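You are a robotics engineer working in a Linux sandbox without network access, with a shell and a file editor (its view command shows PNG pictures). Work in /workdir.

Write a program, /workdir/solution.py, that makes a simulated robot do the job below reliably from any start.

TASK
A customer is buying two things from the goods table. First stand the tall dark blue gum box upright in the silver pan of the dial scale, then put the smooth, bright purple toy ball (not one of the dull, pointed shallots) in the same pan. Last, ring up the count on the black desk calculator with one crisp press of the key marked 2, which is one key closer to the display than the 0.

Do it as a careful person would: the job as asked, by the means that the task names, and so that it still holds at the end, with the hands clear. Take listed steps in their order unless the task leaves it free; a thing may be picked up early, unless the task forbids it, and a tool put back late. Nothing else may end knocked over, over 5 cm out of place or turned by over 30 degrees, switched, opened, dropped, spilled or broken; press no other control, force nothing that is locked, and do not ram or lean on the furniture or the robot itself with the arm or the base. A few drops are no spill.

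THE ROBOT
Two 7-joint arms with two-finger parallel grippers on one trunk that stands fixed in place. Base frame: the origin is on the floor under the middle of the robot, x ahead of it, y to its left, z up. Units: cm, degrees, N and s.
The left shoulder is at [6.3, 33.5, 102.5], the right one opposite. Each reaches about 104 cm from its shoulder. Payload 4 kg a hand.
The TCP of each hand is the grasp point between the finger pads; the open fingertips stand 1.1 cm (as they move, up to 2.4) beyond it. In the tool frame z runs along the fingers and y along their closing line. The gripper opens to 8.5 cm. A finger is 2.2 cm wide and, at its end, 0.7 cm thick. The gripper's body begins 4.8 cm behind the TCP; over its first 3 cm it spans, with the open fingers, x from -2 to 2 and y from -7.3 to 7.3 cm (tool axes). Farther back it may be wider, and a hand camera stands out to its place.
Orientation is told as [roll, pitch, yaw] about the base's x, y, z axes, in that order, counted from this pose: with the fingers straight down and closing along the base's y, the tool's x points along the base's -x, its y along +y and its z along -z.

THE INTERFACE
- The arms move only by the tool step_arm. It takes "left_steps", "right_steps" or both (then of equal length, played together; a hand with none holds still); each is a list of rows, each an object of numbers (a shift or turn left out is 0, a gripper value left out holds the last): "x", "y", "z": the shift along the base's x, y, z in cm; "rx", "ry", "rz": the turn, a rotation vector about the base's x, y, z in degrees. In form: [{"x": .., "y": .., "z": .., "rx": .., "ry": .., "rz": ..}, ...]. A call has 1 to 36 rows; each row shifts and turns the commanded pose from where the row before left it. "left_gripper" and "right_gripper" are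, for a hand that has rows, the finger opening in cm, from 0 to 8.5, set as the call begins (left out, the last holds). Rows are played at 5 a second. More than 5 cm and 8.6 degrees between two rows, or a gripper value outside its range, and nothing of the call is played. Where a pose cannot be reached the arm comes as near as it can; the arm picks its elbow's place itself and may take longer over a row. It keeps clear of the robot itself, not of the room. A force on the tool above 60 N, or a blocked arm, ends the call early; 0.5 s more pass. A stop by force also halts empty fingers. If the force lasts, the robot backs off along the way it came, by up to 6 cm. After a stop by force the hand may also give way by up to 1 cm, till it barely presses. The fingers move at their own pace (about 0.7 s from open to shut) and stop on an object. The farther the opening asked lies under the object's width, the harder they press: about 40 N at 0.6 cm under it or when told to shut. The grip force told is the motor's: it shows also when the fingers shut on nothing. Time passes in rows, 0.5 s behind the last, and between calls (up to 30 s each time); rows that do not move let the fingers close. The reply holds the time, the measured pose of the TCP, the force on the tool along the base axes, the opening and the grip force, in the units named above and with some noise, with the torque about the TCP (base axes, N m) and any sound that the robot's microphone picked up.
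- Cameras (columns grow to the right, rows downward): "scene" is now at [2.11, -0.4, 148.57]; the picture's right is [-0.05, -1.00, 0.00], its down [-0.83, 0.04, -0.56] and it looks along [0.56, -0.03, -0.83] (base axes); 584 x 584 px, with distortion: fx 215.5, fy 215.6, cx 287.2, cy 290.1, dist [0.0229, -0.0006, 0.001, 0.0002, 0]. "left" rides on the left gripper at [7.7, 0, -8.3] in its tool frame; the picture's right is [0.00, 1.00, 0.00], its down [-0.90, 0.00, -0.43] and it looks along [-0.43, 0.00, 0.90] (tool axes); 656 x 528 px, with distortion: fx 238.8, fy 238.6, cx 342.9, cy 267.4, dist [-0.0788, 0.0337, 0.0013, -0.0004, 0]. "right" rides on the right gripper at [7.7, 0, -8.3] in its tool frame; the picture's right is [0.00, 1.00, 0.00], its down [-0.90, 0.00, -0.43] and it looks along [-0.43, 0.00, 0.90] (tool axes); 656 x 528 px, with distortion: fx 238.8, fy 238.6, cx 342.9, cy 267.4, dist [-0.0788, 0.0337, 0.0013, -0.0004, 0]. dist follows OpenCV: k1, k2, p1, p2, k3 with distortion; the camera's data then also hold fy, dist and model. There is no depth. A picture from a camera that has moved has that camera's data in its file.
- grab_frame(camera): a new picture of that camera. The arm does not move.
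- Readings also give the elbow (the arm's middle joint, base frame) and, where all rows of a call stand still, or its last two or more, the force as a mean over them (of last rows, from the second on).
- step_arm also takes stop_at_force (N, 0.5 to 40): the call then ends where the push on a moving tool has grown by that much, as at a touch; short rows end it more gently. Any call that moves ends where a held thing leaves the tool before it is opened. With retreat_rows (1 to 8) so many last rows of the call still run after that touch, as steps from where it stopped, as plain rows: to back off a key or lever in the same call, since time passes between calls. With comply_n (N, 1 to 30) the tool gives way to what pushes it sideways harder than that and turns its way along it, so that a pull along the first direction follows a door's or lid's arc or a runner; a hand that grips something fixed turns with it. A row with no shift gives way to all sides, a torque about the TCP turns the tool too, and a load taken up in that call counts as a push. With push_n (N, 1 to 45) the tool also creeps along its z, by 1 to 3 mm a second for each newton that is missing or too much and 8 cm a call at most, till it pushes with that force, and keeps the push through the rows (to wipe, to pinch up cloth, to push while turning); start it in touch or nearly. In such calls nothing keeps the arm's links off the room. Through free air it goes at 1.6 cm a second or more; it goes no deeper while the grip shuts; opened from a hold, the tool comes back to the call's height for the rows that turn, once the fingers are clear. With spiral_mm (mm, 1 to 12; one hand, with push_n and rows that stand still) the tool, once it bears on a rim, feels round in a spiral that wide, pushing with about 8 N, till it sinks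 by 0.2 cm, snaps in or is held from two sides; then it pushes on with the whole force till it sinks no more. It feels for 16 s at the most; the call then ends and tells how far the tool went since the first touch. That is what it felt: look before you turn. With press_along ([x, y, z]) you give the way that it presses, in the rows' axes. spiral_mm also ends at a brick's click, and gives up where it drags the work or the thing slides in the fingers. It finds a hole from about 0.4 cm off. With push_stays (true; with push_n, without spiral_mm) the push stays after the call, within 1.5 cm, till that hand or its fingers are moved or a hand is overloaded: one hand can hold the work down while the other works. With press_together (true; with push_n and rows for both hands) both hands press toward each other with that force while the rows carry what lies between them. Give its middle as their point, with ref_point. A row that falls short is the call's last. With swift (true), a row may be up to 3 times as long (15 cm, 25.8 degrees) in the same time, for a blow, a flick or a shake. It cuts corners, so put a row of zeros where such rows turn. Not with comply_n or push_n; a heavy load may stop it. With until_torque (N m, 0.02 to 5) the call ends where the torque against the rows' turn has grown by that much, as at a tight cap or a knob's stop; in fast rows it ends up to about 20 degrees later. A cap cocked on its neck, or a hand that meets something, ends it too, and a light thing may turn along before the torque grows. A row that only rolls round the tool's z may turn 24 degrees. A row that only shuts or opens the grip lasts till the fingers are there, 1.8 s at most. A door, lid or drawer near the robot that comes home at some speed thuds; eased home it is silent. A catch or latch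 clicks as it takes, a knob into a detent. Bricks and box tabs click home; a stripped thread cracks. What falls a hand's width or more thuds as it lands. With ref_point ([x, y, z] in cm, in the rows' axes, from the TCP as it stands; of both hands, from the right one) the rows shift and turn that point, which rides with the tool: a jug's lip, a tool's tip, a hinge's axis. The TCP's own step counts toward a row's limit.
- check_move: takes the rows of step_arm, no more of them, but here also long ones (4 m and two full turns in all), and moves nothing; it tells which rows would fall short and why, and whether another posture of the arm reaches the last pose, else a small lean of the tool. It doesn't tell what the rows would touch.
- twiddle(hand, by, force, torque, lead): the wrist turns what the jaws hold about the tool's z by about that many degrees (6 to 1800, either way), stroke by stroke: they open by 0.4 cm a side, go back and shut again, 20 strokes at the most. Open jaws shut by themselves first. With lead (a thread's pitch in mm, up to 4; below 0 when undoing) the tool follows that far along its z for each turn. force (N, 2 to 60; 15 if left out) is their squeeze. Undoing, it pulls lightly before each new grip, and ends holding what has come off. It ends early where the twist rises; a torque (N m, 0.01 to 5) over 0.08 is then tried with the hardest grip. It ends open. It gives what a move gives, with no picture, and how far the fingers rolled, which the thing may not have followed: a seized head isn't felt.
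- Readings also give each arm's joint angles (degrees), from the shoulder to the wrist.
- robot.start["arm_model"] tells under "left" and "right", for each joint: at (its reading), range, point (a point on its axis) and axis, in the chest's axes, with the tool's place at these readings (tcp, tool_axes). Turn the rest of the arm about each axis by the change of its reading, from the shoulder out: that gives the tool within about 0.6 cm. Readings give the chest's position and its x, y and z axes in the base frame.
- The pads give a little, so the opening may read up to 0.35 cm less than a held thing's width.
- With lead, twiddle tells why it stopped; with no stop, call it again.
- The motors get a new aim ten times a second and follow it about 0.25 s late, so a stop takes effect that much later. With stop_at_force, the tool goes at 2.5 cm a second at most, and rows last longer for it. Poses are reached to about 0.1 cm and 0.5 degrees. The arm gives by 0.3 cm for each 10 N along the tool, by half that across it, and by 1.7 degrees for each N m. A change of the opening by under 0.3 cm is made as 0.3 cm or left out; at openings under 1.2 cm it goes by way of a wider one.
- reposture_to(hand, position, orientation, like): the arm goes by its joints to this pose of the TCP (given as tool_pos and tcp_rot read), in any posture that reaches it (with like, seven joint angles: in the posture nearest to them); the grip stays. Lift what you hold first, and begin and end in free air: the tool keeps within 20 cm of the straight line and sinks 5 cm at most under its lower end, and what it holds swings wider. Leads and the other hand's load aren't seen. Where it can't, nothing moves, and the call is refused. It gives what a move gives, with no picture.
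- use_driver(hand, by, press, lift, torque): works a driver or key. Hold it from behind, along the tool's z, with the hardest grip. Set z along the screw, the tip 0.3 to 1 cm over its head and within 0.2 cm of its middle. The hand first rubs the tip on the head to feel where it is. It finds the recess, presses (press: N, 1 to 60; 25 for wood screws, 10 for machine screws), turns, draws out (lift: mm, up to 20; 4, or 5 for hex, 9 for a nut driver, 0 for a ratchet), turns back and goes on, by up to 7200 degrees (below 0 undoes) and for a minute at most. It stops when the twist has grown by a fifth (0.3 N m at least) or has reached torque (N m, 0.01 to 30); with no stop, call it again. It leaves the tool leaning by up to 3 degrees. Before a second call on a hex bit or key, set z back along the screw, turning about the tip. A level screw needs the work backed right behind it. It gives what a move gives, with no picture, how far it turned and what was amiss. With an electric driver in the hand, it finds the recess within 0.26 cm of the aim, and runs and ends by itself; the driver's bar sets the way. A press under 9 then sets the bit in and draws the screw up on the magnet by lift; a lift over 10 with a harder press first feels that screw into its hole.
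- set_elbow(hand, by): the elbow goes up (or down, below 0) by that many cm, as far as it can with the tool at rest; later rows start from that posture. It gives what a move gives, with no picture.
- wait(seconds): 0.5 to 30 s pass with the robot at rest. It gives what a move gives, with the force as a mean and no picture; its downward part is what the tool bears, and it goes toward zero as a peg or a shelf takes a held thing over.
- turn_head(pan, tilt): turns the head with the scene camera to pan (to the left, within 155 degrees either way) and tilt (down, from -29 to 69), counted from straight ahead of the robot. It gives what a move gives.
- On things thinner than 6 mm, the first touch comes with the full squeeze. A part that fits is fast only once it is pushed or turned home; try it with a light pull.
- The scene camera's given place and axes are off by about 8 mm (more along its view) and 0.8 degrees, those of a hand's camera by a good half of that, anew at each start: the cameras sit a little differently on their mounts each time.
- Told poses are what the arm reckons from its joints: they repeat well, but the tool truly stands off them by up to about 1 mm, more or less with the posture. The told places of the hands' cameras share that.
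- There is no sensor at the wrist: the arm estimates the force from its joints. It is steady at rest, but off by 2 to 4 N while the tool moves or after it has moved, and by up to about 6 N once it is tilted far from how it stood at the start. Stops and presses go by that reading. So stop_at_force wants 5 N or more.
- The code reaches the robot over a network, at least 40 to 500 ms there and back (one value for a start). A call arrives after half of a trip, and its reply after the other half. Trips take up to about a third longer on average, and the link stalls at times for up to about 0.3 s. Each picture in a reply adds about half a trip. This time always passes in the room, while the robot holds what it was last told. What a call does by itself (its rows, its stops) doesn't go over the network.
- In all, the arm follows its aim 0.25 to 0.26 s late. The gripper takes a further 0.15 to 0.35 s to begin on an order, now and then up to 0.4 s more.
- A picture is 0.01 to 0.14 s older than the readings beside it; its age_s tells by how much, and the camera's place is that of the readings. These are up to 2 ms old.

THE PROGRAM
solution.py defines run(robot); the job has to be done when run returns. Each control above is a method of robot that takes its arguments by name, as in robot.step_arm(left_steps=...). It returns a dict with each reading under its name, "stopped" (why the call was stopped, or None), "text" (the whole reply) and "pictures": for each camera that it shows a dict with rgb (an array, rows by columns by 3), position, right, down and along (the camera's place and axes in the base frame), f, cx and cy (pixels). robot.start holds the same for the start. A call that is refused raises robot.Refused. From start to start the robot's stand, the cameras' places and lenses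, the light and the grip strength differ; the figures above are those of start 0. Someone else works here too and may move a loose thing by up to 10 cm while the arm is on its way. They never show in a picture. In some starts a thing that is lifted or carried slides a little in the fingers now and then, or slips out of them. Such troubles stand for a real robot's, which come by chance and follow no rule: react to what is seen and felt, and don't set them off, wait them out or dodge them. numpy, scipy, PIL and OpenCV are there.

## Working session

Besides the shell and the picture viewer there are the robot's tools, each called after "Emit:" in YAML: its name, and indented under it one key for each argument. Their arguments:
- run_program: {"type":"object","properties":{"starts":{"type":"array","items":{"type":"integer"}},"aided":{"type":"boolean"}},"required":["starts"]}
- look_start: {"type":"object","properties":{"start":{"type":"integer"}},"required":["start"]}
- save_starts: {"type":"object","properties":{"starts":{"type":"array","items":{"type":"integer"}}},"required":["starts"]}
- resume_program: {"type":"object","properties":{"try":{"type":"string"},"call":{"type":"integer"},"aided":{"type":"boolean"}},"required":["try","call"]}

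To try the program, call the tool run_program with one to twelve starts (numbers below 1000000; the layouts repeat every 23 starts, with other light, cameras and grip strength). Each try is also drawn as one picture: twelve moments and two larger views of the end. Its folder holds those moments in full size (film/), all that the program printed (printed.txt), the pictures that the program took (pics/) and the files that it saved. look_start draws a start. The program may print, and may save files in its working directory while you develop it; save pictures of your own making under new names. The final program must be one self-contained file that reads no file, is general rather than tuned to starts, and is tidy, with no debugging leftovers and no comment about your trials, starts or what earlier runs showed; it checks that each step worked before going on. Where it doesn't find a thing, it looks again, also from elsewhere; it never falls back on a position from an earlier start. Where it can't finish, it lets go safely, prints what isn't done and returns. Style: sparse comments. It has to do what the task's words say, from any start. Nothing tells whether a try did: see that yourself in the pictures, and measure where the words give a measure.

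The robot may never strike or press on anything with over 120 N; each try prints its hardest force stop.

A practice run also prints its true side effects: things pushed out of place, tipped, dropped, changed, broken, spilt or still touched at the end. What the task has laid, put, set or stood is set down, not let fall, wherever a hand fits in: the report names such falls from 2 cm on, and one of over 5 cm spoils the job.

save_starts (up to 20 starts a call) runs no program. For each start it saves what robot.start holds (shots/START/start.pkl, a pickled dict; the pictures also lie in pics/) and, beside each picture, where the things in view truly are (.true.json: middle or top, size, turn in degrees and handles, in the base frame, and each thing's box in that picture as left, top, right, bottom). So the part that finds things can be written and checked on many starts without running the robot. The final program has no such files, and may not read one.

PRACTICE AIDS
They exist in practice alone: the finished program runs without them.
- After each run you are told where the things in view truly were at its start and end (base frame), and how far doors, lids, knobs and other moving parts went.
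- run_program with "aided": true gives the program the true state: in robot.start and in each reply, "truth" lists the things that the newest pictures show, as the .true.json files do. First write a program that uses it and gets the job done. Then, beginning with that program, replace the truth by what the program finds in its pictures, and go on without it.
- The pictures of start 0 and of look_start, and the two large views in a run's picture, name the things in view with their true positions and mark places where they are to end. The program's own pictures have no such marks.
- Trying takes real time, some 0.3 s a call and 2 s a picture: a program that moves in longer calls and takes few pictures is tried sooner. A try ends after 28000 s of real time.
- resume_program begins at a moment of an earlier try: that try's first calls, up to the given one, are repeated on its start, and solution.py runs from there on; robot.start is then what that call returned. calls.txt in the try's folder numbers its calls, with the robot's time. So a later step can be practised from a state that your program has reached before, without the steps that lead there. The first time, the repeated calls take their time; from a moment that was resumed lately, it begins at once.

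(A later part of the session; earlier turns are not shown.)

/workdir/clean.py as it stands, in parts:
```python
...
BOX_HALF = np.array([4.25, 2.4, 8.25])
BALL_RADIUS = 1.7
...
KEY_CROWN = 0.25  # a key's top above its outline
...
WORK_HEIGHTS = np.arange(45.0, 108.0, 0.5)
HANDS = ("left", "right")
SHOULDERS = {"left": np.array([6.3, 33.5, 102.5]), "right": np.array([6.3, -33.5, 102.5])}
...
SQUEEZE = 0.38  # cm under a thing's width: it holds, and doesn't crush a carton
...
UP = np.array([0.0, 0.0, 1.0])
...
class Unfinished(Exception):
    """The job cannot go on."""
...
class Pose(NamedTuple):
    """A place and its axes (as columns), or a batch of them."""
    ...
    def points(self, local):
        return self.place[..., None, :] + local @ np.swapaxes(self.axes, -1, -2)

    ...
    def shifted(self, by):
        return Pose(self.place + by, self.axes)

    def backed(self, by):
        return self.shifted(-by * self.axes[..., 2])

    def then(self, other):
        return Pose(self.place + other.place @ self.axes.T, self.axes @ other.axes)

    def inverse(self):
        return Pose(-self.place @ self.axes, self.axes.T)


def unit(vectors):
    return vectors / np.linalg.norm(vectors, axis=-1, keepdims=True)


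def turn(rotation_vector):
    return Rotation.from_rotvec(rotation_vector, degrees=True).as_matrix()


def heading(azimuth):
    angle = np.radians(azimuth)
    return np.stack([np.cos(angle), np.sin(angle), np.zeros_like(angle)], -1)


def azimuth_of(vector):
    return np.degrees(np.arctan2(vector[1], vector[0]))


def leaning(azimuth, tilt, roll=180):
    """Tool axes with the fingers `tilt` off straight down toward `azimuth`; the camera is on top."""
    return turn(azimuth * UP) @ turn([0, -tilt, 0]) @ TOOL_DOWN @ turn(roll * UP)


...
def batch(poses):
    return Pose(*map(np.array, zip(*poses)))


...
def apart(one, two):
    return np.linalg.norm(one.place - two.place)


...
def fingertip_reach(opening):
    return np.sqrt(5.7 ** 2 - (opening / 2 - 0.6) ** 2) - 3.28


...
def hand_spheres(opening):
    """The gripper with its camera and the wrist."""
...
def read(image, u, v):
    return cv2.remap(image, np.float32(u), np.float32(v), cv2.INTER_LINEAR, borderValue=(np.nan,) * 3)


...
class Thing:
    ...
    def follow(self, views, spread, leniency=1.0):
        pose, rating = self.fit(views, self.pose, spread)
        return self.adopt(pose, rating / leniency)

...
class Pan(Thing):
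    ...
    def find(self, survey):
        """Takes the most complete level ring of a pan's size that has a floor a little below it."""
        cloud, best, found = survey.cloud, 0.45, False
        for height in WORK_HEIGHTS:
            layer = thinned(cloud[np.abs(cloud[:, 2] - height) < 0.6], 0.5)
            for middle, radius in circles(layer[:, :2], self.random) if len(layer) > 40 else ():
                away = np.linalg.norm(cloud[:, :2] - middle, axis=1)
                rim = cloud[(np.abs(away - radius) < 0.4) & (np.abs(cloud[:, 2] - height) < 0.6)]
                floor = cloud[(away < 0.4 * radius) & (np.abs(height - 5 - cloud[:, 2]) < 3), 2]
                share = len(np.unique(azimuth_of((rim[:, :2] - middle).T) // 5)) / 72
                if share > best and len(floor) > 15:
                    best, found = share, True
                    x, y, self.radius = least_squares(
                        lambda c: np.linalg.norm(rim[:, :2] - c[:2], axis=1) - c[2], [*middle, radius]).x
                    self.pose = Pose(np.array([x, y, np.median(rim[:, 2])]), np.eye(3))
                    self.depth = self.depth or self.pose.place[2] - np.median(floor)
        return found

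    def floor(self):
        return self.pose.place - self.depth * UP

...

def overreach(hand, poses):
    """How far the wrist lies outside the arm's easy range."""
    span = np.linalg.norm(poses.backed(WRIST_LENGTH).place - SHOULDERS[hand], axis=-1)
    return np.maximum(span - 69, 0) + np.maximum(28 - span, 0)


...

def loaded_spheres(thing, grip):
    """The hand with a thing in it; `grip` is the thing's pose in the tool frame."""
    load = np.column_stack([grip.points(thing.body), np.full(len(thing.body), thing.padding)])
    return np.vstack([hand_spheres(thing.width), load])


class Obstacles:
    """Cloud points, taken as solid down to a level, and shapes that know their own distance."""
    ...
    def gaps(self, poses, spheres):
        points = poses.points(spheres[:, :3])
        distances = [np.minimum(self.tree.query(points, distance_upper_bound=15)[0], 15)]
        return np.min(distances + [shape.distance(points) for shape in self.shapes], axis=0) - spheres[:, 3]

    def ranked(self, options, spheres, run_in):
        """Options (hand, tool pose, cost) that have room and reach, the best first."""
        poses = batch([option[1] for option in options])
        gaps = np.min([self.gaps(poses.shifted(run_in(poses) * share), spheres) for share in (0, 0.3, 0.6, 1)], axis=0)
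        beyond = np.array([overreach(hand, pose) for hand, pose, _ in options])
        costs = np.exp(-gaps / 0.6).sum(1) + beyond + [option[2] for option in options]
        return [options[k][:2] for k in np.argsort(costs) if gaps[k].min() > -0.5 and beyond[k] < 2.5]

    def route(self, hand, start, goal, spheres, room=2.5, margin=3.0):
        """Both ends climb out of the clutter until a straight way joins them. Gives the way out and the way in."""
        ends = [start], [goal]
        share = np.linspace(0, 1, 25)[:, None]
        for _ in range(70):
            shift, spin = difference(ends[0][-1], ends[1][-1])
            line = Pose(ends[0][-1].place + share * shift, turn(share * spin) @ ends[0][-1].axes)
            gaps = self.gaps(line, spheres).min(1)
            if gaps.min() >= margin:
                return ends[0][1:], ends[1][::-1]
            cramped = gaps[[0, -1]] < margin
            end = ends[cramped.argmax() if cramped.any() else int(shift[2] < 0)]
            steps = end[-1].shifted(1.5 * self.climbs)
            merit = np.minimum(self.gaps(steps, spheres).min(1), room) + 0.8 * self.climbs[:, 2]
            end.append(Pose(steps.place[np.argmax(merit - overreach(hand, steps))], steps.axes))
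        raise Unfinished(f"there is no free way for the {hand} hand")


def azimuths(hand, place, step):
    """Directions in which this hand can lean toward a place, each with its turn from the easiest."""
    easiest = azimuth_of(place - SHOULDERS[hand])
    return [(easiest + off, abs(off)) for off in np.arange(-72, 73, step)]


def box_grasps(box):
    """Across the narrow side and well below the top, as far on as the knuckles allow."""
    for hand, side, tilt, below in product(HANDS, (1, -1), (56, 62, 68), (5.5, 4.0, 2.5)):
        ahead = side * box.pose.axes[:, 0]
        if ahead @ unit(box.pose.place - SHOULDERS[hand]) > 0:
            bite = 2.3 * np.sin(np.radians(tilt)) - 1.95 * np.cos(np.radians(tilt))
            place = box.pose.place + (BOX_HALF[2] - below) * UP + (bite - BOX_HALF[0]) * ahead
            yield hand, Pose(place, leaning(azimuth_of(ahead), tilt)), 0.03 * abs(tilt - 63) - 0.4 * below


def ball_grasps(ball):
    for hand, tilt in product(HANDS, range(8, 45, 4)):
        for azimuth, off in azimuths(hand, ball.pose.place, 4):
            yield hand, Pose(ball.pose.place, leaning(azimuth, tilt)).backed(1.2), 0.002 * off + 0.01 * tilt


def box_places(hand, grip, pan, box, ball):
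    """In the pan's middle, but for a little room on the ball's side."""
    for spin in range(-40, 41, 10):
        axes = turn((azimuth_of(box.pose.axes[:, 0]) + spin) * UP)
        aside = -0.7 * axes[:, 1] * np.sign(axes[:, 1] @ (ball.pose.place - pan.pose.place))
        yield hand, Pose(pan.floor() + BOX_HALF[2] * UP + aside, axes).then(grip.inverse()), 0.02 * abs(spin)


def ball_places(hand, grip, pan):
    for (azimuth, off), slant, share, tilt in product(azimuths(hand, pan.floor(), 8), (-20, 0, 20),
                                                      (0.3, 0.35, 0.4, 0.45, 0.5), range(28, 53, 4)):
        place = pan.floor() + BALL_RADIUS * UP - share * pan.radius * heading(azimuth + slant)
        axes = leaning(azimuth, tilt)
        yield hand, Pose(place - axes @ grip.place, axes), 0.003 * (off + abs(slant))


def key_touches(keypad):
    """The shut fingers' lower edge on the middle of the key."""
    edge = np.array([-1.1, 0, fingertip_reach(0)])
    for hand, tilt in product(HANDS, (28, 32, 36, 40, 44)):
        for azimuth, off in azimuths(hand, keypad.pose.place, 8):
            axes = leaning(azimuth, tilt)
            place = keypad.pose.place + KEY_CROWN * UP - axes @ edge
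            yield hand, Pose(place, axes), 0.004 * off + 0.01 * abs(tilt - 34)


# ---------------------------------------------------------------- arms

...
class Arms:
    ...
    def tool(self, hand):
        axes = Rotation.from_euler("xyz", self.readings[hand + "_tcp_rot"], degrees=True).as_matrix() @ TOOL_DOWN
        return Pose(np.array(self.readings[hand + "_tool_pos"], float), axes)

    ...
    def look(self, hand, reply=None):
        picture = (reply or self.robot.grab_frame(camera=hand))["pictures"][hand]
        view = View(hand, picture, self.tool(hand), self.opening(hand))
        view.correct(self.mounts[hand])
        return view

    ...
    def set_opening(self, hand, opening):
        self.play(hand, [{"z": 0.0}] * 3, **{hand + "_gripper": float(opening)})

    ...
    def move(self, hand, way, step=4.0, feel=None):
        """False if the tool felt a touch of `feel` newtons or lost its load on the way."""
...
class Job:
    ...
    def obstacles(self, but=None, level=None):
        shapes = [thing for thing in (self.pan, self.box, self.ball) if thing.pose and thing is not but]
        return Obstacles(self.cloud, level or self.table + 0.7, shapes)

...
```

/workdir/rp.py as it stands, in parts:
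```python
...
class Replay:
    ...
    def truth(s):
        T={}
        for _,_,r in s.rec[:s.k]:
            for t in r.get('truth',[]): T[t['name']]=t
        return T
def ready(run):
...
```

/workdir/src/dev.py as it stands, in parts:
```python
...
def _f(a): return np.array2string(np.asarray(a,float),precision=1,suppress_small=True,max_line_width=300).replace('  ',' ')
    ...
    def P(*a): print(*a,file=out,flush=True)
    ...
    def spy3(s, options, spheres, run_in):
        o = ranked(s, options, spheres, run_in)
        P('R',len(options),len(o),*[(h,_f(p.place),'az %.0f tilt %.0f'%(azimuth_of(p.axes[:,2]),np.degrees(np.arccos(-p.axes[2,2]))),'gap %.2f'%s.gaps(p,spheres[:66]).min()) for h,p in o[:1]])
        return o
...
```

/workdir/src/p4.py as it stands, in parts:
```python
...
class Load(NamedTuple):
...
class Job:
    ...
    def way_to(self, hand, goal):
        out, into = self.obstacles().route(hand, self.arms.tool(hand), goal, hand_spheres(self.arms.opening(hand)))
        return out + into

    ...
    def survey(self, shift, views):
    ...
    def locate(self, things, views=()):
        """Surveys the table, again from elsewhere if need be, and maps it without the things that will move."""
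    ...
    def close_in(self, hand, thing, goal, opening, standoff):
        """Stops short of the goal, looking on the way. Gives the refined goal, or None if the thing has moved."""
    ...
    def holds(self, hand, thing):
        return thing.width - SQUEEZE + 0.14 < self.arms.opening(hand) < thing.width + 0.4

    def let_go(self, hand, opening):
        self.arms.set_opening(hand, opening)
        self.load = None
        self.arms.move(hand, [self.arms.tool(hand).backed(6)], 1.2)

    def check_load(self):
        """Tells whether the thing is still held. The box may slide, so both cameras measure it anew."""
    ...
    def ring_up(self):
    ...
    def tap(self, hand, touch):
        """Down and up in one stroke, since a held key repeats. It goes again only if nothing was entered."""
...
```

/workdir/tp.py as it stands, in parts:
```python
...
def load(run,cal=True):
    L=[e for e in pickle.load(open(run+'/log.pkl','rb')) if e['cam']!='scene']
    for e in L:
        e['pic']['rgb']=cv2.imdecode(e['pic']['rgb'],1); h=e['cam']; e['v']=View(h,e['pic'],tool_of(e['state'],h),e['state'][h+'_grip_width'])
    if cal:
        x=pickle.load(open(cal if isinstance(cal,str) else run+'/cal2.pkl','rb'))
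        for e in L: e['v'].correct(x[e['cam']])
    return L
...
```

```bash
cd /workdir && cat src/p4.py; cat src/dev.py; cat rp.py; cat mk.sh
```

```text
# ---------------------------------------------------------------- the job

class Load(NamedTuple):
    hand: str
    thing: Thing
    source: Pose


class Job:
    def __init__(self, robot):
        self.arms = Arms(robot)
        self.pan, self.box, self.ball, self.keypad = Pan(), Box(), Ball(), Keypad()
        self.cloud, self.table = np.zeros((0, 3)), WORK_HEIGHTS[0]
        self.load = self.grip = None
        self.calibrated = False

    def obstacles(self, but=None, level=None):
        shapes = [thing for thing in (self.pan, self.box, self.ball) if thing.pose and thing is not but]
        return Obstacles(self.cloud, level or self.table + 0.7, shapes)

    def way_to(self, hand, goal):
        out, into = self.obstacles().route(hand, self.arms.tool(hand), goal, hand_spheres(self.arms.opening(hand)))
        return out + into

    def rest(self, hand):
        """Out of the way, with the camera on the pan."""
        pose = tool_pose(*RESTS[hand])
        if self.pan.pose:
            pose = Pose(pose.place, leaning(azimuth_of(self.pan.pose.place - pose.place), 62))
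        if np.linalg.norm(np.concatenate(difference(self.arms.tool(hand), pose))) > 2:
            self.arms.move(hand, self.way_to(hand, pose))

    def survey(self, shift, views):
        for hand, viewpoints in VIEWPOINTS.items():
            self.rest(other(hand))
            self.arms.set_opening(hand, 8.5)
            for viewpoint in viewpoints:
                pose, obstacles = tool_pose(*viewpoint).shifted(shift), self.obstacles()
                while obstacles.gaps(pose, hand_spheres(8.5)).min() < 4:
                    pose = pose.shifted(2 * UP)
                way = self.way_to(hand, pose)
                if self.arms.reaches(hand, way):
                    self.arms.move(hand, way)
                    views.append(self.arms.look(hand))
        if not self.calibrated:
            self.arms.mounts, self.calibrated = calibrate(views), True
        views = [view for view in views if view.pose.place[2] > WORK_HEIGHTS[-1]]
        return Survey(views, point_cloud(views))

    def locate(self, things, views=()):
        """Surveys the table, again from elsewhere if need be, and maps it without the things that will move."""
        views = list(views)
        for shift in SURVEY_SHIFTS:
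            survey = self.survey(np.array(shift), views)
            things = [thing for thing in things if not thing.find(survey)]
            self.cloud = survey.cloud
            for thing, slack in ((self.box, 1.2), (self.ball, 0.6)):
                if thing.pose and thing not in things:
                    self.cloud = self.cloud[thing.distance(self.cloud) > slack]
                    self.table = min(self.table if self.table > WORK_HEIGHTS[0] else np.inf,
                                     thing.pose.place[2] - thing.height / 2)
            if self.pan.pose:
                offset = self.cloud - self.pan.floor()
                self.cloud = self.cloud[(np.hypot(*offset.T[:2]) > self.pan.radius + 1.5) | (offset[:, 2] < -2)]
            if not things:
                for hand in HANDS:
                    self.rest(hand)
                return
        raise Unfinished("cannot find the " + " or the ".join(thing.name for thing in things))

    def get_ready(self):
        views = [self.arms.look(hand, self.arms.robot.start) for hand in HANDS]
        for hand in HANDS:
            self.arms.move(hand, [tool_pose(*HALF_ROLLS[hand])])
            views.append(self.arms.look(hand))
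        self.locate([self.pan, self.box, self.ball, self.keypad], views)

    def close_in(self, hand, thing, goal, opening, standoff):
        """Stops short of the goal, looking on the way. Gives the refined goal, or None if the thing has moved."""
        self.arms.set_opening(hand, opening)
        planned, views = thing.pose, []
        way = self.way_to(hand, goal.backed(standoff))
        far = [pose for pose in way if apart(pose, way[-1]) > 7]
        drift = Pose(np.zeros(3), np.eye(3))
        for leg in filter(None, (far, way[len(far):])):
            self.arms.move(hand, [drift.then(pose) for pose in leg])
            views.append(self.arms.look(hand))
            if not thing.follow(views[-1:], np.multiply(thing.spread, (0.6, 0.6, 0, 0, 0, 0.4))):
                return None
            if apart(thing.pose, planned) > 1:
                return None
            drift = thing.pose.then(planned.inverse())
        thing.follow(views, (0.15, 0.15, 0.3, 0, 0, thing.spread[5] / 8))
        return thing.pose.then(planned.inverse()).then(goal)

    def plan_transfer(self, thing, opening):
        """A hand, a grasp and a pose in the pan that have room and that the arm can join."""
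        obstacles = self.obstacles(but=thing)
        grasps = box_grasps(thing) if thing is self.box else ball_grasps(thing)
        for hand, grasp in obstacles.ranked(list(grasps), hand_spheres(opening), lambda p: -6 * p.axes[..., 2])[:12]:
            grip = grasp.inverse().then(thing.pose)
            places = (box_places(hand, grip, self.pan, self.box, self.ball) if thing is self.box
                      else ball_places(hand, grip, self.pan))
            spheres = np.vstack([hand_spheres(opening), loaded_spheres(thing, grip)[-len(thing.body):]])
            for _, place in obstacles.ranked(list(places), spheres, lambda p: 4 * UP)[:3]:
                above = place.shifted((self.pan.depth + 5) * UP)
                lifted = Pose(np.r_[grasp.place[:2], above.place[2]], grasp.axes)
                if self.arms.reaches(hand, [grasp.backed(6), grasp, lifted, above, place]):
                    return hand, grasp, place.then(grip)
        raise Unfinished(f"no hand has room and reach to bring the {thing.name} to the pan")

    def pick(self, hand, thing, grasp, opening):
        grasp = self.close_in(hand, thing, grasp, opening, 6)
        if not grasp:
            return False
        self.arms.move(hand, [grasp.backed(apart(self.arms.tool(hand), grasp) - 1), grasp], 0.5, feel=8)
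        if apart(self.arms.tool(hand), grasp) < 0.8:
            self.arms.set_opening(hand, thing.width - SQUEEZE)
            if self.holds(hand, thing):
                self.load = Load(hand, thing, thing.pose)
                self.grip = self.arms.tool(hand).inverse().then(thing.pose)
                return True
        self.let_go(hand, opening)
        return False

    def holds(self, hand, thing):
        return thing.width - SQUEEZE + 0.14 < self.arms.opening(hand) < thing.width + 0.4

    def let_go(self, hand, opening):
        self.arms.set_opening(hand, opening)
        self.load = None
        self.arms.move(hand, [self.arms.tool(hand).backed(6)], 1.2)

    def check_load(self):
        """Tells whether the thing is still held. The box may slide, so both cameras measure it anew."""
        hand, thing, _ = self.load
        if not self.holds(hand, thing):
            return False
        tool = self.arms.tool(hand)
        thing.pose = tool.then(self.grip)
        if thing is self.box:
            if not thing.follow([self.arms.look(side) for side in HANDS], (1, 0.1, 2, 0, 5, 0), leniency=0.6):
                raise Unfinished("cannot see how the gum box sits in the fingers")
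            self.grip = tool.inverse().then(thing.pose)
        return True

    def pan_drift(self, hand):
        """How far the pan has been moved since it was last seen."""
        views, before = [self.arms.look(hand)], self.pan.pose
        if self.pan.fit(views, before, (0.3, 0.3, 0, 0, 0, 0))[1] < self.pan.enough:
            if not self.pan.follow(views, (5, 5, 0, 0, 0, 0)):
                raise Unfinished("the scale pan is no longer where it was")
        return self.pan.pose.place - before.place

    def carry(self, target, rise):
        """Brings the load to `rise` above its target pose, and tells whether it is still held."""
        hand, thing, _ = self.load
        obstacles = self.obstacles(but=thing)
        room = 1.2 if thing is self.box else 2.5
        for lifting in (True, False):
            above = target.then(self.grip.inverse()).shifted(rise * UP)
            out, into = obstacles.route(hand, self.arms.tool(hand), above, loaded_spheres(thing, self.grip), room, 3.5)
            if not (self.arms.move(hand, out if lifting else out + into, 2.0) and self.check_load()):
                return False
        return True

    def set_down(self, target):
        """Lowers the load until it bears on its support, and tells whether it stayed in the fingers."""
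        hand, thing, _ = self.load
        for _ in range(3):
            self.arms.move(hand, [target.then(self.grip.inverse()).shifted(2 * UP)], 0.5, feel=8)
            if not self.check_load():
                return False
            goal = target.then(self.grip.inverse())
            self.arms.move(hand, [goal.shifted(1.2 * UP)], 0.4, feel=8)
            touched = not self.arms.move(hand, [goal.shifted(-2 * UP)], 0.12, feel=5)
            if touched and self.arms.tool(hand).place[2] < goal.place[2] + 1:
                return self.holds(hand, thing)
        raise Unfinished(f"the {thing.name} does not come to rest where it should")

    def in_pan(self, thing):
        offset = thing.pose.place - self.pan.floor() - thing.height / 2 * UP
        if thing is self.box:
            return np.hypot(*offset[:2]) < 0.35 * self.pan.radius and abs(offset[2]) < 1.5 and thing.tilt() < 10
        return np.hypot(*offset[:2]) < 0.8 * self.pan.radius and -2 < offset[2] < self.pan.depth

    def seen_in_pan(self, thing, views):
        if thing is self.box:
            return thing.follow(views, (1, 1, 0.3, 1.5, 1.5, 5), leniency=0.7) and self.in_pan(thing)
        return any(thing.follow([view], (2, 2, 0, 0, 0, 0)) and self.in_pan(thing) for view in views)

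    def weigh(self, thing, opening):
        for _ in range(4):
            hand, grasp, target = self.plan_transfer(thing, opening)
            if self.pick(hand, thing, grasp, opening):
                placed = self.carry(target, self.pan.depth + 4)
                if placed:
                    drift = self.pan_drift(other(hand))
                    target = target.shifted(drift)
                    placed = (not drift.any() or self.carry(target, self.pan.depth + 4)) and self.set_down(target)
                thing.pose = target if placed else self.load.source
                self.let_go(hand, opening)
                if placed:
                    views = [self.arms.look(side) for side in (hand, other(hand))]
                    if self.seen_in_pan(thing, views):
                        return self.rest(hand)
            self.locate([thing])
            if self.in_pan(thing):
                return None
        raise Unfinished(f"the {thing.name} did not get into the pan")

    def weigh_box(self):
        self.weigh(self.box, 7.0)

    def weigh_ball(self):
        self.weigh(self.ball, 4.3)
        if not self.seen_in_pan(self.box, [self.arms.look(hand) for hand in HANDS]):
            self.locate([self.box])
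            if not self.in_pan(self.box):
                raise Unfinished("the gum box no longer stands in the pan")

    def ring_up(self):
        for _ in range(3):
            obstacles = self.obstacles(level=self.keypad.pose.place[2] + 1)
            options = obstacles.ranked(list(key_touches(self.keypad)), hand_spheres(0), lambda p: -8 * p.axes[..., 2])
            hand, touch = next(((hand, pose) for hand, pose in options[:12]
                                if self.arms.reaches(hand, [pose.backed(8), pose.shifted(-1.5 * UP)])), (None, None))
            if not hand:
                raise Unfinished("no hand has room and reach for the key")
            touch = self.close_in(hand, self.keypad, touch, 0, 8)
            if touch:
                return self.tap(hand, touch)
            self.locate([self.keypad])
        raise Unfinished("the calculator does not stay in one place")

    def tap(self, hand, touch):
        """Down and up in one stroke, since a held key repeats. It goes again only if nothing was entered."""
        before = self.keypad.digits(self.arms.look(hand))
        for depth in (0.85, 1.15, 1.45):
            self.arms.move(hand, [touch.shifted(UP)], 1.5)
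            self.arms.move(hand, [touch.shifted(UP)])
            stroke = self.arms.tool(hand).place[2] - touch.place[2] + depth
            self.arms.play(hand, [{"z": -float(stroke)}, {"z": float(stroke)}, {"z": 1.0}])
            entered = "click" in self.arms.readings["text"]
            self.arms.move(hand, [touch.backed(8)], 1.5)
            view, pressed = self.arms.look(hand), self.keypad.pose
            seen = self.keypad.follow([view], (0.2, 0.2, 0, 0, 0, 1))
            touch = self.keypad.pose.then(pressed.inverse()).then(touch)
            after = self.keypad.digits(view) if seen else None
            if before and after:
                if len(after) > len(before):
                    raise Unfinished("the display shows more than one new digit")
                entered = np.abs(after[-1] - before[-1]).mean() > 0.25
            elif not entered:
                raise Unfinished("neither a click nor the display tells that the key went down")
            if entered:
                return
        raise Unfinished("the key does not register")

    def withdraw(self):
        """Puts back what is still held, and takes both hands out of the way."""
        if self.load:
            hand, thing, source = self.load
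            try:
                if self.carry(source, 2):
                    self.set_down(source)
            except Unfinished:
                self.arms.move(hand, [self.arms.tool(hand).shifted(-45 * UP)], 0.4, feel=5)
            self.let_go(hand, thing.width + 1)
        for hand in HANDS:
            self.rest(hand)


def run(robot):
    job = Job(robot)
    steps = [("stand the gum box in the pan", job.weigh_box), ("put the toy ball in the pan", job.weigh_ball),
             ("press the 2 once", job.ring_up)]
    try:
        job.get_ready()
        while steps:
            steps[0][1]()
            steps.pop(0)
    except (Unfinished, robot.Refused) as trouble:
        print(f"Stopped: {trouble}. Not done: {'; '.join(name for name, _ in steps)}.")
    try:
        job.withdraw()
    except (Unfinished, robot.Refused) as trouble:
        print(f"The hands could not withdraw: {trouble}.")


import pickle as _pk, time as _tm
_run = run
def _f(a): return np.array2string(np.asarray(a,float),precision=1,suppress_small=True,max_line_width=300).replace('  ',' ')
def run(robot):
    out = open('out.txt','w'); rec = []; TR = {}
    def P(*a): print(*a,file=out,flush=True)
    def pack(r):
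        r = dict(r); r['pictures'] = {c: dict(p, rgb=cv2.imencode('.png',p['rgb'])[1]) for c,p in r.get('pictures',{}).items()}
        for t in r.get('truth',[]): TR[t['name']] = t
        return r
    class Rec:
        Refused = robot.Refused; start = robot.start
        def __getattr__(s, name):
            def call(**kw):
                r = getattr(robot,name)(**kw); rec.append((name,kw,pack(r)))
                if name == 'step_arm':
                    h = 'left' if 'left_steps' in kw else 'right'
                    P('  m',h[0],len(kw[h+'_steps']),_f(r[h+'_tool_pos']),np.int32(r[h+'_joint angles']),r[h+'_grip_width'],r[h+'_grip_force'],'t',r['clock'],(r['stopped'] or '')[:75],*[l for l in r['text'].split('\n') if 'heard' in l or 'reach' in l])
                if name == 'check_move' and 'short' in r['text']: P('  c',r['text'][:200].replace('\n',' '))
                return r
            return call
    rec.append(('start',{},pack(robot.start)))
    names = {'Box':'mint gum box','Ball':'toy ball','Keypad':'calculator two key','Pan':'scale pan'}
    fit = Thing.fit
    def spy(s, views, guess, spread, **kw):
        p, r = fit(s, views, guess, spread, **kw); t = TR.get(names.get(type(s).__name__))
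        if tuple(spread) != tuple(s.spread): P('F',type(s).__name__,len(views),'%.2f'%r,_f(p.place),'tilt %.0f'%np.degrees(np.arccos(min(1,abs(p.axes[2,2])))),*(('err',_f(p.place-t['centre']),t.get('tilt')) if t else ()))
        return p, r
    Thing.fit = spy
    adopt = Thing.adopt
    def spy2(s, p, r):
        if s.pose is None or r < s.enough: P('A',type(s).__name__,'%.2f'%r,p and _f(p.place))
        return adopt(s,p,r)
    Thing.adopt = spy2
    ranked = Obstacles.ranked
    def spy3(s, options, spheres, run_in):
        o = ranked(s, options, spheres, run_in)
        P('R',len(options),len(o),*[(h,_f(p.place),'az %.0f tilt %.0f'%(azimuth_of(p.axes[:,2]),np.degrees(np.arccos(-p.axes[2,2]))),'gap %.2f'%s.gaps(p,spheres[:66]).min()) for h,p in o[:1]])
        return o
    Obstacles.ranked = spy3
    locate = Job.locate
    def spy4(s, things, *a):
        P('LOCATE',[t.name for t in things]); return locate(s, things, *a)
    Job.locate = spy4
    try: _run(Rec())
    finally:
        Thing.fit, Thing.adopt, Obstacles.ranked, Job.locate = fit, adopt, ranked, locate
        _pk.dump(rec, open('rec.pkl','wb'))
import pickle,sys,cv2,numpy as np
class End(Exception): pass
class Replay:
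    class Refused(Exception): pass
    def __init__(s,run):
        s.rec=pickle.load(open(run+'/rec.pkl','rb')); s.k=1
        for _,_,r in s.rec:
            for p in r['pictures'].values(): p['rgb']=cv2.imdecode(p['rgb'],1)
        s.start=s.rec[0][2]
    def __getattr__(s,name):
        def call(**kw):
            if s.k>=len(s.rec) or s.rec[s.k][0]!=name: raise End(s.k,name)
            s.k+=1; return s.rec[s.k-1][2]
        return call
    def truth(s):
        T={}
        for _,_,r in s.rec[:s.k]:
            for t in r.get('truth',[]): T[t['name']]=t
        return T
def ready(run):
    import clean,os
    r=Replay(run); j=clean.Job(r); f=run+'/ready.pkl'
    if os.path.exists(f):
        d=pickle.load(open(f,'rb')); r.k=d.pop('k'); j.arms.readings=d.pop('readings'); j.arms.mounts=d.pop('mounts'); j.__dict__.update(d)
    else:
        j.get_ready(); pickle.dump(dict({k:v for k,v in j.__dict__.items() if k!='arms'},k=r.k,readings=j.arms.readings,mounts=j.arms.mounts),open(f,'wb'))
    return j,r
cd /workdir; cat src/p0.py src/p1.py src/p2.py src/p3.py src/p4.py > clean.py
if [ "$1" = final ]; then cp clean.py solution.py; else cat clean.py src/dev.py > solution.py; fi
python -c "import solution" && wc -l clean.py
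```

```bash
cd /workdir && cat runs/016_start1/out.txt | tail -12; cat > t1.py <<'E'
from rp import *
from clean import *
j,r=ready('runs/016_start1')
print(j.table, j.box.pose.place, j.pan.pose.place, j.pan.radius, j.pan.depth, len(j.cloud))
ob=j.obstacles(but=j.box)
sp=hand_spheres(7.0)
for hand,pose,c in box_grasps(j.box):
    gs=[ob.gaps(pose.backed(6*s),sp) for s in (0,.3,.6,1)]
    g=np.min(gs,0); k=g.argmin()
    print(hand,pose.place.round(1),round(c,2),'over',overreach(hand,pose).round(1),'gap',g.min().round(2),sp[k].round(1),pose.points(sp[k:k+1,:3]).round(1))
E
python t1.py
```

```text
  m l 5 [ 46.  4. 108.] [ 36  10  -3  92   7  55 -17] 8.53 0.0 t 26.1 
  m l 5 [ 62. -4. 108.] [33 28 -1 71  3 48 -6] 8.53 0.1 t 28.2 
  m l 6 [ 72.  14. 105.9] [17 31  1 68  0 50  0] 8.53 0.1 t 30.4 
  m l 5 [ 58.  28. 108.1] [ 9 11  4 92 -1 50  0] 8.53 0.1 t 33.1 
F Pads 1 0.62 [ 57.9 27.9 108.3] tilt 25
F Pads 1 0.58 [ 60. -24.1 108.3] tilt 22
A Box 0.84 [79.7 -3.5 69.8]
A Ball 0.68 [ 55.2 -17.7 63.4]
A Keypad 0.84 [82.2 17.1 63.5]
  m l 9 [ 48.1 19.9 111.9] [-23   6  -2 117 -70  67 118] 8.53 0.0 t 66.9 
  m r 8 [ 40. -42. 112.] [-64   0   1 124 -62  80 124] 8.53 0.1 t 69.3 
R 18 0
61.59123383754637 [79.7308805  -3.4874287  69.84123384] [ 71.08155612 -21.75143168  92.12353571] 11.857353095583901 1.7407370656728745 30843
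left [77.1 -1.3 72.6] -1.99 over 0.0 gap -0.52 [-0.6  6.1 -7.2  0.9] [[68.3 -1.9 76.1]]
left [77.1 -1.3 74.1] -1.39 over 0.0 gap -0.51 [-0.6  6.1 -7.2  0.9] [[68.3 -1.9 77.6]]
left [77.1 -1.3 75.6] -0.79 over 0.0 gap -0.52 [-0.6  6.1 -7.2  0.9] [[68.3 -1.9 79.1]]
left [77.3 -1.5 72.6] -2.17 over 0.0 gap -0.56 [-0.6  6.1 -7.2  0.9] [[68.3 -1.9 75.4]]
left [77.3 -1.5 74.1] -1.57 over 0.0 gap -0.68 [-0.6  6.1 -7.2  0.9] [[68.3 -1.9 76.9]]
left [77.3 -1.5 75.6] -0.97 over 0.0 gap -0.56 [-0.6  6.1 -7.2  0.9] [[68.3 -1.9 78.4]]
left [77.5 -1.7 72.6] -2.05 over 0.0 gap -0.65 [-0.6  6.1 -7.2  0.9] [[68.3 -1.9 74.7]]
left [77.5 -1.7 74.1] -1.45 over 0.0 gap -0.6 [-0.6  6.1 -7.2  0.9] [[68.3 -1.9 76.2]]
left [77.5 -1.7 75.6] -0.85 over 0.0 gap -0.65 [-0.6  6.1 -7.2  0.9] [[68.3 -1.9 77.7]]
right [77.1 -1.3 72.6] -1.99 over 2.7 gap -0.52 [-0.6  6.1 -7.2  0.9] [[68.3 -1.9 76.1]]
right [77.1 -1.3 74.1] -1.39 over 2.4 gap -0.51 [-0.6  6.1 -7.2  0.9] [[68.3 -1.9 77.6]]
right [77.1 -1.3 75.6] -0.79 over 2.2 gap -0.52 [-0.6  6.1 -7.2  0.9] [[68.3 -1.9 79.1]]
right [77.3 -1.5 72.6] -2.17 over 3.1 gap -0.56 [-0.6  6.1 -7.2  0.9] [[68.3 -1.9 75.4]]
right [77.3 -1.5 74.1] -1.57 over 2.8 gap -0.68 [-0.6  6.1 -7.2  0.9] [[68.3 -1.9 76.9]]
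right [77.3 -1.5 75.6] -0.97 over 2.5 gap -0.56 [-0.6  6.1 -7.2  0.9] [[68.3 -1.9 78.4]]
right [77.5 -1.7 72.6] -2.05 over 3.7 gap -0.65 [-0.6  6.1 -7.2  0.9] [[68.3 -1.9 74.7]]
right [77.5 -1.7 74.1] -1.45 over 3.3 gap -0.6 [-0.6  6.1 -7.2  0.9] [[68.3 -1.9 76.2]]
right [77.5 -1.7 75.6] -0.85 over 3.0 gap -0.65 [-0.6  6.1 -7.2  0.9] [[68.3 -1.9 77.7]]
```

```bash
cd /workdir && cat > t2.py <<'E'
from rp import *
from clean import *
j,r=ready('runs/016_start1')
c=j.cloud
T=r.truth()
im=np.full((800,800,3),255,np.uint8)
def px(p): return int((25-p[1])*11),int((105-p[0])*11)
for p in c[np.argsort(c[:,2])]:
    v=int(np.clip((p[2]-60)/35,0,1)*255)
    col=cv2.applyColorMap(np.uint8([[v]]),cv2.COLORMAP_JET)[0,0]
    cv2.circle(im,px(p),1,col.tolist(),-1)
for n,t in T.items():
    if 'centre' in t: cv2.putText(im,n[:10],px(t['centre']),0,0.35,(0,0,0))
cv2.circle(im,px((68.3,-1.9)),10,(255,0,255),2)
cv2.imwrite('v/c.png',im)
d=np.hypot(c[:,0]-68.3,c[:,1]+1.9)<1.5
print(c[d&(c[:,2]>70)].round(1))
for n,t in T.items():
    if 'jug' in n or 'pouch' in n: print(t)
E
python t2.py
```

```text
[]
{'name': 'jug', 'centre': [59.7, -3.8, 71.4], 'size': [15.4, 12.0, 19.8], 'yaw': -23.0, 'tilt': 0, 'foot_top_z': [61.5, 81.3]}
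```

View /workdir/v/c.png

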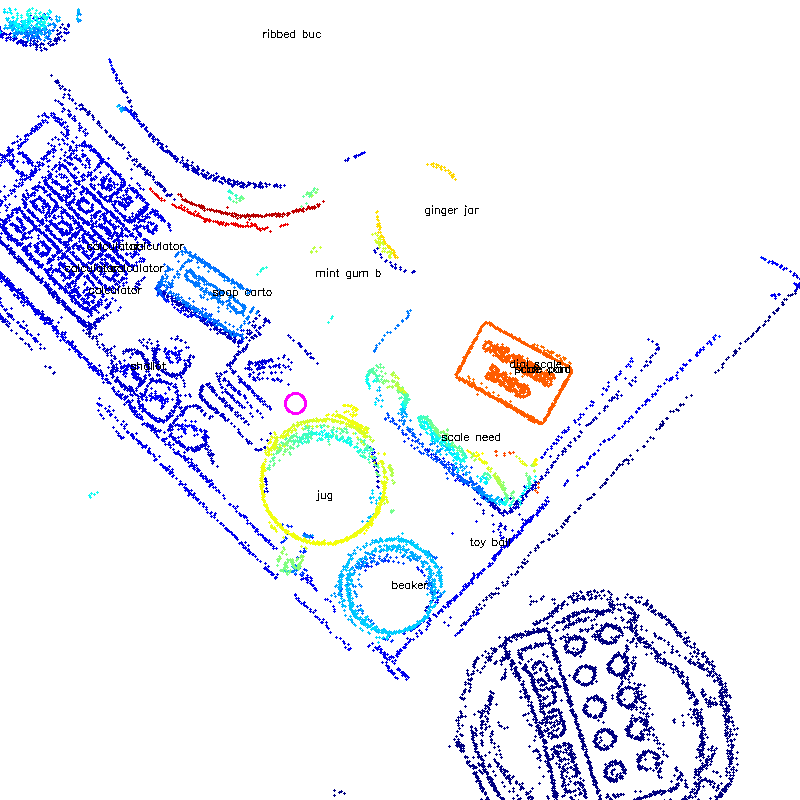

